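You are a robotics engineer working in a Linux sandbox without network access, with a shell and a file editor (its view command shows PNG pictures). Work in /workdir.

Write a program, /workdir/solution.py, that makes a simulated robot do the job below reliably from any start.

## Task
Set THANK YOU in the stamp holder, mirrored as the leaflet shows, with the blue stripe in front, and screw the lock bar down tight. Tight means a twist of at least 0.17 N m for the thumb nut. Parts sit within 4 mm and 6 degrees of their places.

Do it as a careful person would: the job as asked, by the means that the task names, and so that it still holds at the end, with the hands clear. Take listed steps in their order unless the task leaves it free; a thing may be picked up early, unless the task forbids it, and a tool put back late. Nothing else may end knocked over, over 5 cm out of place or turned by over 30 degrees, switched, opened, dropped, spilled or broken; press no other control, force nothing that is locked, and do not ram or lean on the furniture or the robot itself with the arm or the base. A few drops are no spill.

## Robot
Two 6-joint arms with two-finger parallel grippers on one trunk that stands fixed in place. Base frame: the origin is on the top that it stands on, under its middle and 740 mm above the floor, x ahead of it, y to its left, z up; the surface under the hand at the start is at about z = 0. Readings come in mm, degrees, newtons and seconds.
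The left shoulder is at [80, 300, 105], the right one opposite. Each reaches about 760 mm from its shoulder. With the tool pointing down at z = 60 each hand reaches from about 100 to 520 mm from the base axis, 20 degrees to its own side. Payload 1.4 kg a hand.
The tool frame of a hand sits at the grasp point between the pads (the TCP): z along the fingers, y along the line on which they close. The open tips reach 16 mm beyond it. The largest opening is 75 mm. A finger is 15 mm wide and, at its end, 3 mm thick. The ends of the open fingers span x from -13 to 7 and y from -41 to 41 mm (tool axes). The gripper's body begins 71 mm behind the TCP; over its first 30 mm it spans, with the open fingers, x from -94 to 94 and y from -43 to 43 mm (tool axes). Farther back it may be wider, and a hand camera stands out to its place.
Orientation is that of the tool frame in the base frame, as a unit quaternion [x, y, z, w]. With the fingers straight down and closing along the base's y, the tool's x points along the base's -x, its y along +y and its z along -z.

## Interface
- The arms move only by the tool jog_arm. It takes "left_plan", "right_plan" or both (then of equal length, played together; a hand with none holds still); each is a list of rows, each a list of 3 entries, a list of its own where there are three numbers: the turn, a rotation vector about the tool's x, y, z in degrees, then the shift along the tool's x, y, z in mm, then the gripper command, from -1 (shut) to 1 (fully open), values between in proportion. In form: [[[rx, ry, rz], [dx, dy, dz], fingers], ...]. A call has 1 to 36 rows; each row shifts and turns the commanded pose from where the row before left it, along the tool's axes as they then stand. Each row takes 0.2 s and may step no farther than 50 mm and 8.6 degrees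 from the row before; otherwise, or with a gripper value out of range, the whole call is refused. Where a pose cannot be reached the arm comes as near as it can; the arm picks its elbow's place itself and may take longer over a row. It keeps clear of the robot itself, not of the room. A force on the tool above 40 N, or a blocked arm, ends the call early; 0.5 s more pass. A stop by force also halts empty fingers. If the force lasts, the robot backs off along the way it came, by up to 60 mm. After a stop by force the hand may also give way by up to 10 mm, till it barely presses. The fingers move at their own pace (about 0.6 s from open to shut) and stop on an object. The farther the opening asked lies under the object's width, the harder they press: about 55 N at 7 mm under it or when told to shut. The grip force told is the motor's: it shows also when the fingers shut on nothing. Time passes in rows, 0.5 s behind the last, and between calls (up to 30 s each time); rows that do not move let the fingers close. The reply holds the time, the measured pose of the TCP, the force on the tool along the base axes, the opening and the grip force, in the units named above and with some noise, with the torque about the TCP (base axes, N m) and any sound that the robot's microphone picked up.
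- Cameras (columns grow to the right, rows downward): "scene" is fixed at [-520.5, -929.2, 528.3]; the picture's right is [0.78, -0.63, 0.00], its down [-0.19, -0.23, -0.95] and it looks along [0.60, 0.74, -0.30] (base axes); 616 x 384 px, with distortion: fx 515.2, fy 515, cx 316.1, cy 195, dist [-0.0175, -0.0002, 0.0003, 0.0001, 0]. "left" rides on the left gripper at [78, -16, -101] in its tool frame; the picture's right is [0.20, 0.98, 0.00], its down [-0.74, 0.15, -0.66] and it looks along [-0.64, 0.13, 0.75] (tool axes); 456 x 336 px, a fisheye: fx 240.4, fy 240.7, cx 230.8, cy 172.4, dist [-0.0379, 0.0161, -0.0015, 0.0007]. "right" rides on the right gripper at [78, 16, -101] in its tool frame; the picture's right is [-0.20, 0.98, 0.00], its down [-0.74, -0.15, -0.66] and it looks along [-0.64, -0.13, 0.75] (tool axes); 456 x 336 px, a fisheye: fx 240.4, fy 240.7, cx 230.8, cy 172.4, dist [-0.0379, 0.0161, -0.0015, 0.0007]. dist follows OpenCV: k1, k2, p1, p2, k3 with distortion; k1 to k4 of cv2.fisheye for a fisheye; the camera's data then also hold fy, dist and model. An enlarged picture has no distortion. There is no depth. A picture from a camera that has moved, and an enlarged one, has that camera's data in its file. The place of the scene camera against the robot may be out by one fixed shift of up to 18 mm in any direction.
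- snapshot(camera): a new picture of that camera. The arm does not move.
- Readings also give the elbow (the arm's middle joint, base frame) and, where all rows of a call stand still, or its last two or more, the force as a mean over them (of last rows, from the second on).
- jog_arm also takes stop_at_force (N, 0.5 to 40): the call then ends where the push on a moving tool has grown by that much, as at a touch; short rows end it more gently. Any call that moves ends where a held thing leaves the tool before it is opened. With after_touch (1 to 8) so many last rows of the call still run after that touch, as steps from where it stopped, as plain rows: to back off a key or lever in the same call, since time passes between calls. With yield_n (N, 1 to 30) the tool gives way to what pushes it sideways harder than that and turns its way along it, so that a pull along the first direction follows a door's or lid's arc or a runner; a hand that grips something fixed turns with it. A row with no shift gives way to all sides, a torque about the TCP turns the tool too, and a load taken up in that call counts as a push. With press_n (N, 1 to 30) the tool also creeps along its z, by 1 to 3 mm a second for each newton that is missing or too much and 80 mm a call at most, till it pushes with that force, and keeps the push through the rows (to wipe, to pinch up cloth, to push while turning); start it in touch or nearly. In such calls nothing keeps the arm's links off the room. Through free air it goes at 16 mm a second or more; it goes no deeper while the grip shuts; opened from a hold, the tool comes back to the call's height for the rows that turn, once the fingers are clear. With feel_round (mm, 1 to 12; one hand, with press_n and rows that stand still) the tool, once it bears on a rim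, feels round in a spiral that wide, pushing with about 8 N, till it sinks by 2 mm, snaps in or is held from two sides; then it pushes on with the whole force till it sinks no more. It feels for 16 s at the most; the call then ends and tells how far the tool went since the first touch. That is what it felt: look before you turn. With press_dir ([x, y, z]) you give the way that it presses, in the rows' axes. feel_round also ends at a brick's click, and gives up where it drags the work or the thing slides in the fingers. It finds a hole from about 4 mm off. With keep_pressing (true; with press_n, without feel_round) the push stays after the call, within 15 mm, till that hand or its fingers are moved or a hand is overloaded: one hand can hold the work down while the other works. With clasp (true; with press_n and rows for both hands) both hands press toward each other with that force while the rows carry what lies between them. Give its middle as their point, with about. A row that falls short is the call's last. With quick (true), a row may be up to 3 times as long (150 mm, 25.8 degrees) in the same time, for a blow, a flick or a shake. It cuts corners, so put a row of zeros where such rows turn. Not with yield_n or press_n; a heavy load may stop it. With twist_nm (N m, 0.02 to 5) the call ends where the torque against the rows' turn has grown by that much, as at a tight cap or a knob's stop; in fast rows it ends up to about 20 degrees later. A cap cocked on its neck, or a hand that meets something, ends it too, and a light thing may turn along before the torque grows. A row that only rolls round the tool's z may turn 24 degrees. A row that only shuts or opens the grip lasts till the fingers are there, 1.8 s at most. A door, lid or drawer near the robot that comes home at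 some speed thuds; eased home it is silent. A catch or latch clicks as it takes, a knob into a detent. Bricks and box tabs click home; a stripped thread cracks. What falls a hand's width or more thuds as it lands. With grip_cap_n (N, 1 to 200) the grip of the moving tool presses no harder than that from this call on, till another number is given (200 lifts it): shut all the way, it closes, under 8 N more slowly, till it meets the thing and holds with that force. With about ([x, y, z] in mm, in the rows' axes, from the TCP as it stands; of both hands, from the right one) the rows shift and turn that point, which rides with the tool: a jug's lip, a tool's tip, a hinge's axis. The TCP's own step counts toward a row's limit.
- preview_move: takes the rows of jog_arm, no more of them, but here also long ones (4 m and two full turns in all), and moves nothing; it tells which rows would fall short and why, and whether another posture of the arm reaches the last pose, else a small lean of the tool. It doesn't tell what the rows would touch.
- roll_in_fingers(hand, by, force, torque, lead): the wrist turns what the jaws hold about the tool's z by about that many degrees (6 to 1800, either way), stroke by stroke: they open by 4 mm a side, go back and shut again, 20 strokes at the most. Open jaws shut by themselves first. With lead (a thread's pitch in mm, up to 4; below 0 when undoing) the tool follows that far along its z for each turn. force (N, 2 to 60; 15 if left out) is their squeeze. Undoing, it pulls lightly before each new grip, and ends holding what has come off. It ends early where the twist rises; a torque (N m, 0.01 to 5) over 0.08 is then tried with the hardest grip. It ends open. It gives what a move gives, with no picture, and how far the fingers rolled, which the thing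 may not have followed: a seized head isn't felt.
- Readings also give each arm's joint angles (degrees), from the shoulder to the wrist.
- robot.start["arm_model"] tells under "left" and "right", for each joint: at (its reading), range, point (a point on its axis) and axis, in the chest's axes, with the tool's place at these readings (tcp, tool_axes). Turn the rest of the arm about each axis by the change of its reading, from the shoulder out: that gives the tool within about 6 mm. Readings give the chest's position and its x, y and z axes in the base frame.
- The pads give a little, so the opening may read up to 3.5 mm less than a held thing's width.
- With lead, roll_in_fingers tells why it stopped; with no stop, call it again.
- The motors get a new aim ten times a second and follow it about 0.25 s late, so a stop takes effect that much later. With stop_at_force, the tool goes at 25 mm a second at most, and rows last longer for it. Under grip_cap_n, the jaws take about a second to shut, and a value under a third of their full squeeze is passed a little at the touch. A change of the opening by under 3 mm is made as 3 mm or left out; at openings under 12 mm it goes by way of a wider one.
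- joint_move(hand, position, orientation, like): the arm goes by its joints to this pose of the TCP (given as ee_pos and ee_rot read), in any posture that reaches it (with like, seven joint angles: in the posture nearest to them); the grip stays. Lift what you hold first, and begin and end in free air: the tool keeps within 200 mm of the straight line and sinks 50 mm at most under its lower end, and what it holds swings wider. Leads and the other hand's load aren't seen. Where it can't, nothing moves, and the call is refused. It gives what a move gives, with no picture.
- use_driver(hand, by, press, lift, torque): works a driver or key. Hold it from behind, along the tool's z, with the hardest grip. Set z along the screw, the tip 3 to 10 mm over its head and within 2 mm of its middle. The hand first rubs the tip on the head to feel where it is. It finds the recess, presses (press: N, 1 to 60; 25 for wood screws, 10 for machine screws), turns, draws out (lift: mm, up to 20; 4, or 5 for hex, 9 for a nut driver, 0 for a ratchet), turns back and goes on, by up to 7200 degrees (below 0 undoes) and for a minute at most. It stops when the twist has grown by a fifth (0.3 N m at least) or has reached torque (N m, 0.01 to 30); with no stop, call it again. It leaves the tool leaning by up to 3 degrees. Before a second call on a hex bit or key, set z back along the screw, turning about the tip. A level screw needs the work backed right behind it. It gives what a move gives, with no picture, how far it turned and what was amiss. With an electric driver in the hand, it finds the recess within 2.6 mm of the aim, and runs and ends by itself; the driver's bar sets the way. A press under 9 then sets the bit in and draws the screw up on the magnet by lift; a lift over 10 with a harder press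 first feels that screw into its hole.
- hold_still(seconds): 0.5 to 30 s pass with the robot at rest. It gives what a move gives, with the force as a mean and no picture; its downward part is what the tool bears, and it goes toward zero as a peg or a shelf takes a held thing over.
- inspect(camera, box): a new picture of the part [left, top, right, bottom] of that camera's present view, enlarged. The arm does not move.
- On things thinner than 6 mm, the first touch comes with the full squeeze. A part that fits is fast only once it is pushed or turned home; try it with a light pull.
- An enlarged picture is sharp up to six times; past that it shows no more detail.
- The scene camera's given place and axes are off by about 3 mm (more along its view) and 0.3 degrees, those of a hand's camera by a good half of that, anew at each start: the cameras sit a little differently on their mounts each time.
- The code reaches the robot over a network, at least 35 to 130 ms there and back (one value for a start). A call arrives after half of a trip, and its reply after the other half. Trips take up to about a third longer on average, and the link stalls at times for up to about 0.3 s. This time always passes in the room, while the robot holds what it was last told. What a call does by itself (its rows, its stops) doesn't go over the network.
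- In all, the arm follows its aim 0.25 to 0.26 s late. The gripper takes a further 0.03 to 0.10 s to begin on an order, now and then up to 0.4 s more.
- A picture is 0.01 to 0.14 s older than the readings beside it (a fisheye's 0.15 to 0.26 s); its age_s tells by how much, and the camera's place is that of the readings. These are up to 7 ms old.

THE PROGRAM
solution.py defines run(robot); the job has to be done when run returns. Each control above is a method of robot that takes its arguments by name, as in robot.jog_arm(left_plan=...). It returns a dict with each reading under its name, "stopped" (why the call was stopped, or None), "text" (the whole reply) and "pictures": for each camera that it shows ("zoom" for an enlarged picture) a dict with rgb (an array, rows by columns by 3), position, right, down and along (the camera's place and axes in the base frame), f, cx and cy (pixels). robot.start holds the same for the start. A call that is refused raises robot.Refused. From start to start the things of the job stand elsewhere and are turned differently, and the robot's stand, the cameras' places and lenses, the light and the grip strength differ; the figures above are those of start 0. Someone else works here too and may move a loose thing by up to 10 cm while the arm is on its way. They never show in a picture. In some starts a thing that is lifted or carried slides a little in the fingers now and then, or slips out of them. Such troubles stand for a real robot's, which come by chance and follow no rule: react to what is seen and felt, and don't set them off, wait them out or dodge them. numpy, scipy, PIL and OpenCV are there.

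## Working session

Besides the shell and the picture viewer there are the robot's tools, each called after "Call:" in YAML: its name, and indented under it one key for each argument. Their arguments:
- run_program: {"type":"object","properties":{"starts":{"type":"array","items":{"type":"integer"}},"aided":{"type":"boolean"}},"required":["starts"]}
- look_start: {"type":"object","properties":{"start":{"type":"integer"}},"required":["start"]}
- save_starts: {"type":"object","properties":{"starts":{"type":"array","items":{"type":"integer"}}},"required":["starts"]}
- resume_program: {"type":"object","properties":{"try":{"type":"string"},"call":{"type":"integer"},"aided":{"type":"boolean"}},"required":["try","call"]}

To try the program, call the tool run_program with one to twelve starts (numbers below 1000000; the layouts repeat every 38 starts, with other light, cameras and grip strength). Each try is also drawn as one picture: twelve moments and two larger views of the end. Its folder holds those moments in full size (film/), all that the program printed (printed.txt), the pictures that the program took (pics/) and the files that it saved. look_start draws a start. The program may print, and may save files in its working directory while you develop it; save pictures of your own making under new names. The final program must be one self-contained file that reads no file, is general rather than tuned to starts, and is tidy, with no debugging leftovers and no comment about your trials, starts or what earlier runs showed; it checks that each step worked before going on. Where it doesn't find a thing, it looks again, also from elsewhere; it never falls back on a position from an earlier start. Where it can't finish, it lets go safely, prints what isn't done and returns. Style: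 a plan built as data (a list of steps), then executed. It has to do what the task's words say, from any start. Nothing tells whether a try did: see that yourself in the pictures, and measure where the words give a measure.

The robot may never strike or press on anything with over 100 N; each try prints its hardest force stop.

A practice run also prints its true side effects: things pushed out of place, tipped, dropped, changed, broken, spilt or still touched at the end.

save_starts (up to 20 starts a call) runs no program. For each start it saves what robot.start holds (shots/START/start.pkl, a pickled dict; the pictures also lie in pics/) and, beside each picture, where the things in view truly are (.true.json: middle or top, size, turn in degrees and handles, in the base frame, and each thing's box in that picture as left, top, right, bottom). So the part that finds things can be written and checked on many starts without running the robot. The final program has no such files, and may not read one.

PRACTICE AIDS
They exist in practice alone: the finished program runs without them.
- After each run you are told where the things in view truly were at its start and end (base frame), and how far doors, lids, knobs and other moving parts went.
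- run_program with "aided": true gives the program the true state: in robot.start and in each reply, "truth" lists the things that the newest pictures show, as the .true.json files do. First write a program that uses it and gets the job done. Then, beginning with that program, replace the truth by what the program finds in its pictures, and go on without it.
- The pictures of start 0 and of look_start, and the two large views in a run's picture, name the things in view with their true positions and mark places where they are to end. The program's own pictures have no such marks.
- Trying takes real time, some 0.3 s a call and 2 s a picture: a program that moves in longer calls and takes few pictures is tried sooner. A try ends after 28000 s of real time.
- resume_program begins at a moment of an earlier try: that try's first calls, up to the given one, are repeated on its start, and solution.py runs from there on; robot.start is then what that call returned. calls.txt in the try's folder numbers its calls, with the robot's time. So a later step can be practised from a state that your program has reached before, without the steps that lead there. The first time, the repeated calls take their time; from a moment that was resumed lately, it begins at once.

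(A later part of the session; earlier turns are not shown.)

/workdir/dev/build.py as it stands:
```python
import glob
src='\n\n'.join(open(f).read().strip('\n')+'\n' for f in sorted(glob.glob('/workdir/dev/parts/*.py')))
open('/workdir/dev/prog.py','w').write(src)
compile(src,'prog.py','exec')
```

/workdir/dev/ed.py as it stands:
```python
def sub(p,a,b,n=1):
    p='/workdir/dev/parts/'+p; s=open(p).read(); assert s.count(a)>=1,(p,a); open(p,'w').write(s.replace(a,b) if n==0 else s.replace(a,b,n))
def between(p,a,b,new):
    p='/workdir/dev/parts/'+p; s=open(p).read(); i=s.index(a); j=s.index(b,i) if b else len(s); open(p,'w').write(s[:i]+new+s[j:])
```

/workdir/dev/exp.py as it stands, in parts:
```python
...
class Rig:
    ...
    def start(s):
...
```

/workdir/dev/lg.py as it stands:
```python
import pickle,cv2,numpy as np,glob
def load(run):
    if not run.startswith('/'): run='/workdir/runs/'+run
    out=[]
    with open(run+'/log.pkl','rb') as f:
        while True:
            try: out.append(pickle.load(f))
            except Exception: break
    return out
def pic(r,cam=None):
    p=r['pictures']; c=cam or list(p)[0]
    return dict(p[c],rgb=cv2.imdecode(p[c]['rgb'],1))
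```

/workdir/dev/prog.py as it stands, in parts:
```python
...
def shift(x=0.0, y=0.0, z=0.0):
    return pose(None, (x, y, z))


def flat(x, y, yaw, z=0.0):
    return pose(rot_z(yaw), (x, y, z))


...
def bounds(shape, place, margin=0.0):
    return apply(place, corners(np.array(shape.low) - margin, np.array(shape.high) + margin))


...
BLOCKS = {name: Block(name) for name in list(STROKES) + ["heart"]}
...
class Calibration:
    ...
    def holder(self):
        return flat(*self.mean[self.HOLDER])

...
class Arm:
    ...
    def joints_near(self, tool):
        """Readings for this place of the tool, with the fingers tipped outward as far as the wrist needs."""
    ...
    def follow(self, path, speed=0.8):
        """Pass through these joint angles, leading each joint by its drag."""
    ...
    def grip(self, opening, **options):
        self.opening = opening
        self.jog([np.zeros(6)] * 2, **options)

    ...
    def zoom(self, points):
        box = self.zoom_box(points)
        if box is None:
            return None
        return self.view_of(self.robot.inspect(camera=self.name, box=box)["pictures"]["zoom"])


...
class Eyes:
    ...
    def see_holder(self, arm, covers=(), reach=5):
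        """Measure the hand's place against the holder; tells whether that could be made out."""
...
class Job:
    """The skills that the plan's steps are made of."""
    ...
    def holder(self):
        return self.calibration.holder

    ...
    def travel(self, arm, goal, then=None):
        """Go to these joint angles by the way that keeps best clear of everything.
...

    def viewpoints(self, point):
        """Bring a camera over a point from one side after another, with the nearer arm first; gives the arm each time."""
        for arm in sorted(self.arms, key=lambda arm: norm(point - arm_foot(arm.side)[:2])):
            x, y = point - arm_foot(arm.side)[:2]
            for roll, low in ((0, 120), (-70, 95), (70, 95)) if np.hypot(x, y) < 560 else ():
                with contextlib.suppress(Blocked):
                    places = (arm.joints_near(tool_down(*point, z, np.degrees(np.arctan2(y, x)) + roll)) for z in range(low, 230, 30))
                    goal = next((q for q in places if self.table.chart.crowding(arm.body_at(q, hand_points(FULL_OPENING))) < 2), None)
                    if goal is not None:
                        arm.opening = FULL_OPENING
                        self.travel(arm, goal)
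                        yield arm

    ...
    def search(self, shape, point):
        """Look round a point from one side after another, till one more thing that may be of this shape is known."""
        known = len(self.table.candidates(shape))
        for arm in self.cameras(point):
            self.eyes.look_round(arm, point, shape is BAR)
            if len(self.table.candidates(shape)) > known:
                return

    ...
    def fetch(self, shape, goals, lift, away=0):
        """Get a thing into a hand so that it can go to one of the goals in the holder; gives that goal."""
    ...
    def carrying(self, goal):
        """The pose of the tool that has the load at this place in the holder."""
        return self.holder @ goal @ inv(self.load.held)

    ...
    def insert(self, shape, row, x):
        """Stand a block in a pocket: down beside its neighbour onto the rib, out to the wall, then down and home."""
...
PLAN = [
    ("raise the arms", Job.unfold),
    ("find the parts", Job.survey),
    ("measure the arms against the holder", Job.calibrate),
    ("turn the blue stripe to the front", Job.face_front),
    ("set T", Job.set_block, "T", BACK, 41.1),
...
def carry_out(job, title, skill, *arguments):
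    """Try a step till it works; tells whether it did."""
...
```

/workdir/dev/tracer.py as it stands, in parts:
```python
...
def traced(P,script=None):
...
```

View /tmp/a.png

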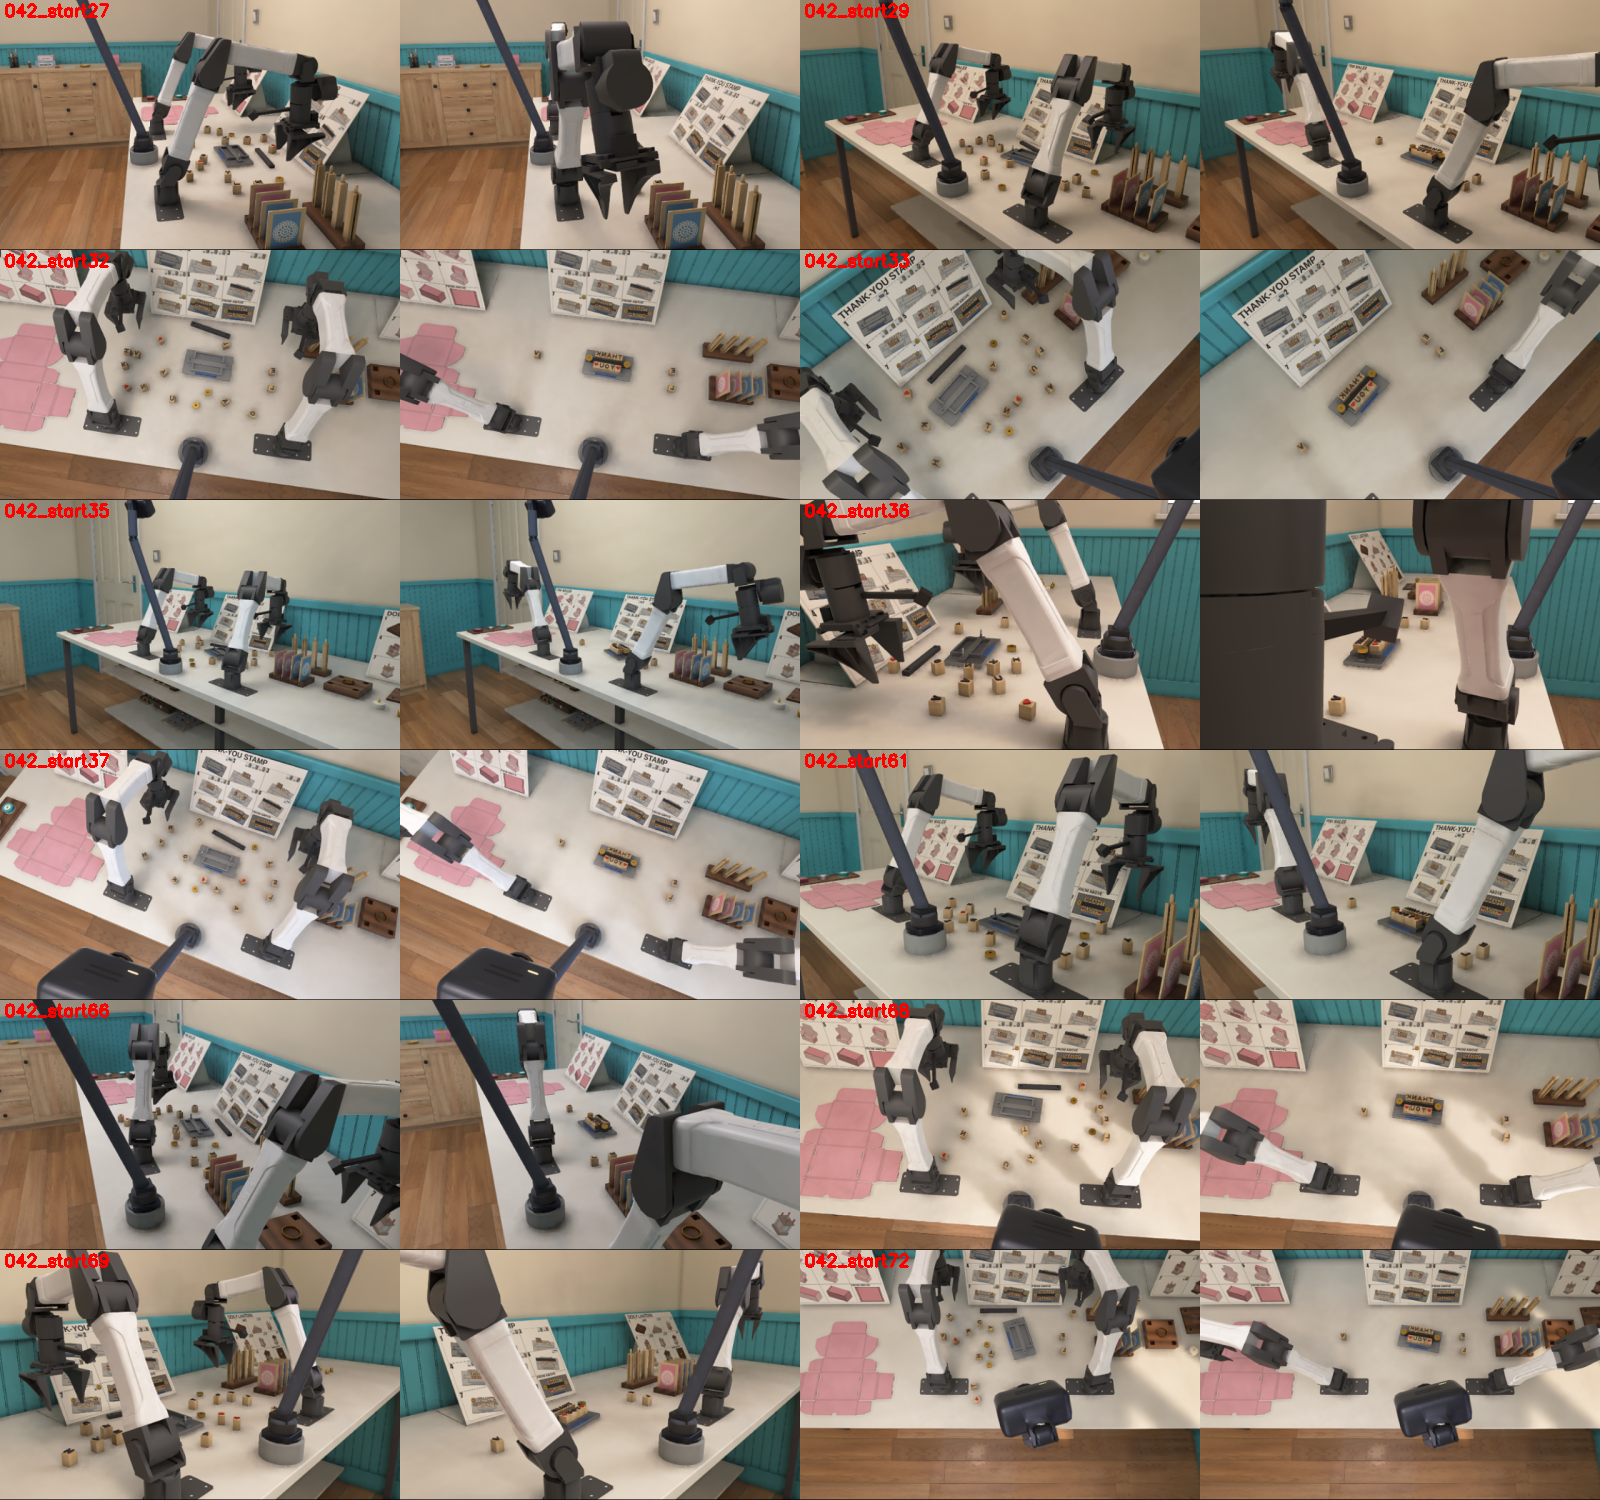

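```bash
cd /workdir && cat dev/exact.py | head -60; grep -n "" runs/040_start20/out.txt | grep -E "bar|SEARCH" | head -12 | cut -c1-170
```

```text
"""exact replay of a logged run: job,R,P=replay('037_start18',140) stops before call 140 (R.n=139, R.stop=None lets it go on)"""
import sys,glob,io,contextlib,importlib; sys.path[:0]=['/workdir/dev','/workdir/dev/versions']
from lg import *
np.set_printoptions(precision=2,suppress=True,linewidth=200); cv2.setNumThreads(1)
class Stop(BaseException): pass
class Fake:
    class Refused(Exception): pass
    def __init__(s,run,stop): s.run,s.L,s.stop,s.n,s.clock,s.pics,s.truth=run,load(run),stop,0,0,0,[]; s.files=dict(zip([i for i,l in enumerate(s.L) if i and l[2].get('pictures')],sorted([f for f in glob.glob('/workdir/runs/%s/pics/*.png'%run) if '/000_' not in f],key=lambda f:int(f.split('/')[-1].split('_')[0])))); s.start=s.reply(0); s.off=0
    def reply(s,i):
        r=dict(s.L[i][2])
        if r.get('pictures'):
            ps={}
            for c,p in r['pictures'].items():
                fs=[s.files[i]] if i in s.files else glob.glob('/workdir/runs/%s/pics/000_%s.png'%(s.run,c))
                rgb=cv2.imread(fs[0])[...,::-1].copy() if fs else None; j=cv2.imdecode(p['rgb'],1)
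                if rgb is None or rgb.shape!=j.shape or abs(rgb.astype(int)-j).mean()>4: rgb=j; s.lossy=i
                ps[c]=dict(p,rgb=rgb)
            r['pictures']=ps
        return r
    def __getattr__(s,name):
        if name=='lossy': return None
        def f(**k):
            if s.stop and s.n+1>=s.stop: raise Stop()
            short=lambda n,k:n=='jog_arm' and len(k.get('left_plan') or k.get('right_plan'))==1
            if short(name,k) and not short(*s.L[s.n+1][:2]): return s.last
            if short(*s.L[s.n+1][:2]) and not short(name,k): s.n+=1
            s.n+=1; assert s.L[s.n][0]==name,(s.n,name,s.L[s.n][0])
            if name=='inspect' and k['box']!=s.L[s.n][1]['box']: s.off+=1
            r=s.reply(s.n); s.clock=r.get('clock',s.clock); s.truth=r.get('truth') or []
            if name in('jog_arm','joint_move'): s.last=r
            return r
        return f
def replay(run,stop,version=None,quiet=True,patch=None):
    P=importlib.import_module(version or 'v'+run[:3]); R=Fake(run,stop); J={}
    init=P.Job.__init__
    def init2(j,r): init(j,r); J['j']=j
    P.Job.__init__=init2
    if patch: patch(P,R)
    with contextlib.suppress(Stop), contextlib.redirect_stdout(io.StringIO() if quiet else sys.stdout): P.run(R)
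    P.Job.__init__=init; R.stop=None
    return J['j'],R,P
def overlay(P,view,place,shape,col=(0,255,0),im=None,k=2):
    if im is None: im=cv2.resize(np.ascontiguousarray(view.picture['rgb'][...,::-1]),None,fx=k,fy=k,interpolation=cv2.INTER_CUBIC)
    for p in view.pixels(P.apply(place,shape.edges(P.inv(place)[:3,3])[:,:3])): cv2.circle(im,tuple(((p+.5)*k*8).astype(int).tolist()),10,col,-1,cv2.LINE_AA,3)
    return im

def at(run,i,P=None):
    """job and view for picture i, from the state logged with it (or state.pkl)"""
    P=P or importlib.import_module('prog'); R=Fake(run,None); j=P.Job(R); st=R.L[i][3]; cam=R.L[i][1]['camera']; arm=j.arms[cam=='right']; j.arm=arm
    shapes=dict(P.BLOCKS,bar=P.BAR,nut=P.NUT); shapes['fallen block']=P.FALLEN_BLOCKS[0]; shapes['fallen nut']=P.NUT_ON_RIM; shapes['fallen bar']=P.BAR_ON_SIDE
    if st:
        j.calibration.mean,j.calibration.cov=st['mean'].copy(),st['cov'].astype(float); arm.aim=st['aim'][cam]
        j.table.fitted=[P.Thing(shapes[n],p) for n,p in st['fitted']]; j.table.loose=[P.Thing(shapes[n],p) for n,p in st['loose'] if n in shapes]
    else: j.calibration.mean,j.calibration.cov,_=pickle.load(open('/workdir/runs/%s/state.pkl'%run,'rb'))
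    k=max(k for k in range(i) if cam+'_gripper_width' in R.L[k][2]); moved=j.calibration.moved; j.calibration.moved=lambda *a:None
    arm.read(R.L[k][2]); v=arm.view_of(list(R.reply(i)['pictures'].values())[0]); j.calibration.moved=moved; R.n=i-1
    j.eyes.has_holder=True
    return j,arm,v,R,P
81: 263  408 SEARCH K [222.8 233.2]
202: 544  901 ===== put the lock bar on
203: 544  901 move bar left turn 0 lean 10 sway 0 (455 35 -92) -> (365 43 -81) effort 0.1 last
210:put the lock bar on: stopped in row 6 (left hand): the held thing left the tool; the commanded pose is now the measured one
212: 564  929 SEARCH bar [362.5  40.6]
223:put the lock bar on: it is nowhere to be seen
231:put the lock bar on: it is nowhere to be seen
242:put the lock bar on: it is nowhere to be seen
254:put the lock bar on: it is nowhere to be seen
265:put the lock bar on: it is nowhere to be seen
269:Not done: put the lock bar on; get the lock bar down onto the rib; put the right nut on; put the left nut on; tighten the right nut; tighten the left nut
```

```bash
cd /workdir && cat dev/hooks.py | cut -c1-220
```

```text
import numpy as np, functools
def install(P,R):
    J={}
    def wrap(cls,name,before=None,after=None):
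        f=getattr(cls,name)
        def g(*a,**k):
            if before: before(*a,**k)
            r=f(*a,**k)
            if after: after(r,*a,**k)
            return r
        setattr(cls,name,g)
    say=lambda *a:print('%4d %4.0f'%(R.n,R.clock),*a)
    xyy=lambda p:'(%.0f %.0f %.0f)'%(p[0,3],p[1,3],P.yaw_of(p))
    wrap(P.Job,'__init__',None,lambda r,j,*a:J.update(j=j))
    co=P.carry_out
    def carry_out(job,title,*a):
        say('=====',title); return co(job,title,*a)
    P.carry_out=carry_out
    def tr(name):
        H=[t for t in R.truth if 'holder' in t['name']]
        if not H: return ''
        H=P.flat(*H[0]['centre'][:2],H[0]['yaw'])@P.shift(y=3.5); o=[]
        for t in R.truth:
            if 'yaw' not in t or 'centre' not in t: continue
            n=t['name'].replace('letter ','').replace(' block','').replace('lock ','').replace('thumb ','')
            p=P.inv(H)@P.flat(*t['centre'][:2],t['yaw'],t['centre'][2])
            if n.lower()==name.lower() and abs(p[0,3])<100 and abs(p[1,3])<60: o.append('%s[%.0f %.0f %.0f y%.0f t%.0f]'%(n,*p[:3,3],P.yaw_of(p),t['tilt']))
        return 'TRUE '+' '.join(o)
    J['tr']=tr
    def surveyed(r,j): say('holder',xyy(j.holder),' '.join('%s%s%.1f'%(t.shape.name,xyy(t.place),t.weight) for t in j.table.loose),'pics',R.pics)
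    wrap(P.Job,'survey',None,surveyed)
    def planned(m,pl,thing,*a):
        g=m.grasp; t=g.pose@P.tool_down(0,0,0,0)
        say('move',thing.shape.name,g.arm.name,'turn %.0f lean %.0f'%(P.yaw_of(t),P.tilt_of(t)*np.sign(np.cos(np.radians(P.yaw_of(t)))*g.pose[0,2]+np.sin(np.radians(P.yaw_of(t)))*g.pose[1,2]+1e-9)),'sway %.0f'%P.to_vecto
    wrap(P.Planner,'next_move',None,planned); wrap(P.Planner,'aside',None,planned)
    wrap(P.Job,'approach',None,lambda r,j,t,m:r or say('NOT THERE',t.shape.name))
    wrap(P.Job,'take',None,lambda r,j,s,m:say(' took w%.1f'%j.arm.width,P.to_vector(m.grasp.pose@j.load.held)))
    fs=P.fit_shape
    def fit_shape(view,shape,guess,*a,**k):
        s=fs(view,shape,guess,*a,**k); J['fit']=(s,P.to_vector(P.inv(guess)@s.pose)); return s
    P.fit_shape=fit_shape
    last=lambda:'%.2f %.2f s%.1f %s'%(J['fit'][0].score,J['fit'][0].shown,J['fit'][0].surprise,J['fit'][1])
    wrap(P.Load,'look',None,lambda r,l:say('  load',last(),P.to_vector(P.inv(l.taken)@l.held)))
    wrap(P.Eyes,'see_holder',None,lambda r,*a,**k:say('  holder',last(),'' if r else 'UNSEEN'))
    wrap(P.Eyes,'find_holder',None,lambda r,e,a,*b:r and say('  find_holder',a.name,last(),xyy(e.calibration.holder)))
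    wrap(P.Eyes,'measure',None,lambda r,*a,**k:say('  measure',last()))
    def eased(r,arm,*a,**k):
        j=J['j']
        if j.load: say('  at',P.to_vector(P.inv(j.holder)@j.load.place) if P.apart(j.holder,j.load.place)<100 else j.load.place[:3,3])
    wrap(P.Arm,'ease',None,eased)
    wrap(P.Eyes,'see_blocks',None,lambda r,e,a,bs,*c:say(' blocks',' '.join('%s %.1f%s %s'%(b.shape.name,b.place[0,3],'' if b in r else ' UNSEEN',tr(b.shape.name)[5:]) for b in bs)))
    wrap(P.Job,'bar_is_down',None,lambda r,j:say(' bar down',r,tr('bar'))); wrap(P.Job,'work_down',None,lambda r,j,x:say(' worked',x,tr('bar')))
    wrap(P.Job,'rub',None,lambda r,j,*a:say('  rubbed tcp z %.1f'%j.arm.tool[2,3],tr(j.load.shape.name if j.load else 'bar')))
    wrap(P.Eyes,'see_part',None,lambda r,e,a,s,*b:say('  part',type(s).__name__,last(),r,tr('nut')))
    wrap(P.Arm,'passable',None,lambda r,a,p:r==len(p) or say('  blocked',r,len(p)))
    wrap(P.Job,'best_stroke',None,lambda r,*a:say(' stroke',r[0].name,r[1:]))
    wrap(P.Job,'twist',None,lambda r,j,a,n,*b:say('  twist tz %.2f z %.1f to %d'%(r,n.place[2,3],b[1])))
    wrap(P.Job,'recover',lambda j:say('RECOVER'))
    def fallen(r,v,*a):
        for sh,si in r: say('  fallen',sh.name,'%.0f'%sh.high[2],xyy(P.standing(v.camera(),sh,si)),'%.2f %.2f'%(si.score,si.shown),'z%.1f'%(v.camera()@si.pose)[2,3])
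    wrap(P,'fallen_blocks_in',None,fallen); wrap(P,'any_nuts_in',None,lambda r,*a:fallen([f for f in r if f[0] is not P.NUT],*a))
    wrap(P.Job,'search',lambda j,s,p:say('SEARCH',s.name,p))
    wrap(P.Job,'set_down',None,lambda r,j,p:say(' set down',xyy(p),'tilt %.0f'%P.tilt_of(p)))
    wrap(P.Arm,'can_jiggle',None,lambda r,a,t:r or say('  CRAMPED'))
    wrap(P.Arm,'slide',None,lambda r,a,*t,**k:say('  slid',a.miss(t[-1])))
    import pickle
    def dump(r,j): pickle.dump((j.calibration.mean,j.calibration.cov,j.table.chart.heights),open('state.pkl','wb'))
    wrap(P.Job,'calibrate',None,dump)
    R.J=J
    return J
```

```bash
cd /workdir && python - <<'E'
import sys; sys.path.insert(0,'dev')
from ed import *
sub('85_job.py','def viewpoints(self, point):','def viewpoints(self, point, lowest=95):')
sub('85_job.py','for roll, low in ((0, 120), (-70, 95), (70, 95)) if','for roll, low in ((0, lowest + 25), (-70, lowest), (70, lowest)) if')
E
python dev/build.py; cp dev/prog.py dev/versions/v043.py
cat > dev/x_onto.py <<'E'
"""dev: lets parts fall onto the holder and takes pictures of them"""
import numpy as np,contextlib,os,re
import prog as P
def script(R):
    job=P.Job(R); start=int(re.search(r'start(\d+)',os.getcwd())[1]); rng=np.random.default_rng(start)
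    k=[0,2,3,5,6,8,9,10,10,10,12,12][start%12]
    for step in P.PLAN[:4+k]: P.carry_out(job,*step)
    def drop(shape,goal,lift,off):
        goal=job.fetch(shape,[goal],lift); arm=job.arm
        job.travel(arm,arm.joints_near(job.carrying(P.shift(off[0],off[1],P.CLEAR-goal[2,3]+rng.uniform(0,12))@goal@P.flat(0,0,off[2]))))
        arm.grip(70); arm.load=None
        arm.follow([arm.joints_near(P.shift(z=45)@arm.tool)]); idx=[]
        for arm in job.viewpoints(job.holder[:2,3],125):
            job.eyes.see_holder(arm); arm.zoom(P.bounds(P.HOLDER,job.holder,30)); idx.append(R.n)
        print('SAMPLE',shape.name,idx,R.J['tr'](shape.name))
    for n in range(3):
        with contextlib.suppress(P.Trouble):
            if k<10 and n<2:
                _,_,name,row,x=P.PLAN[4+min(k+n,9)]
                if k+n>9: continue
                off=(rng.uniform(-6,0),-2.5*row+rng.uniform(-6,6),rng.uniform(-8,8)) if (start+n)%2 else (rng.uniform(-50,50)-x,rng.uniform(-35,35)-row*21,rng.uniform(-30,30))
                drop(P.BLOCKS[name],P.shift(x,row*P.POCKET_MIDDLE,P.FLOOR),P.shift(z=43),off)
            elif k==10 and n==0:
                drop(P.BAR,P.shift(z=36),P.shift(z=26),(rng.uniform(-30,30),rng.uniform(-25,25),rng.uniform(-20,20)))
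            elif k>=10 or n==2:
                x=rng.choice([-70,70])
                drop(P.NUT,P.shift(x,0,36),P.shift(z=26),(rng.uniform(-8,8),rng.uniform(-8,8),0) if n==1 else (rng.uniform(-60,60)-x,rng.uniform(-30,30),0))
    print('finished')
E
cat > solution.py <<'E'
import sys; sys.path.insert(0,'/workdir/dev')
import prog, tracer, x_onto
run=tracer.traced(prog,x_onto.script)
E
```

```text
(no output)
```

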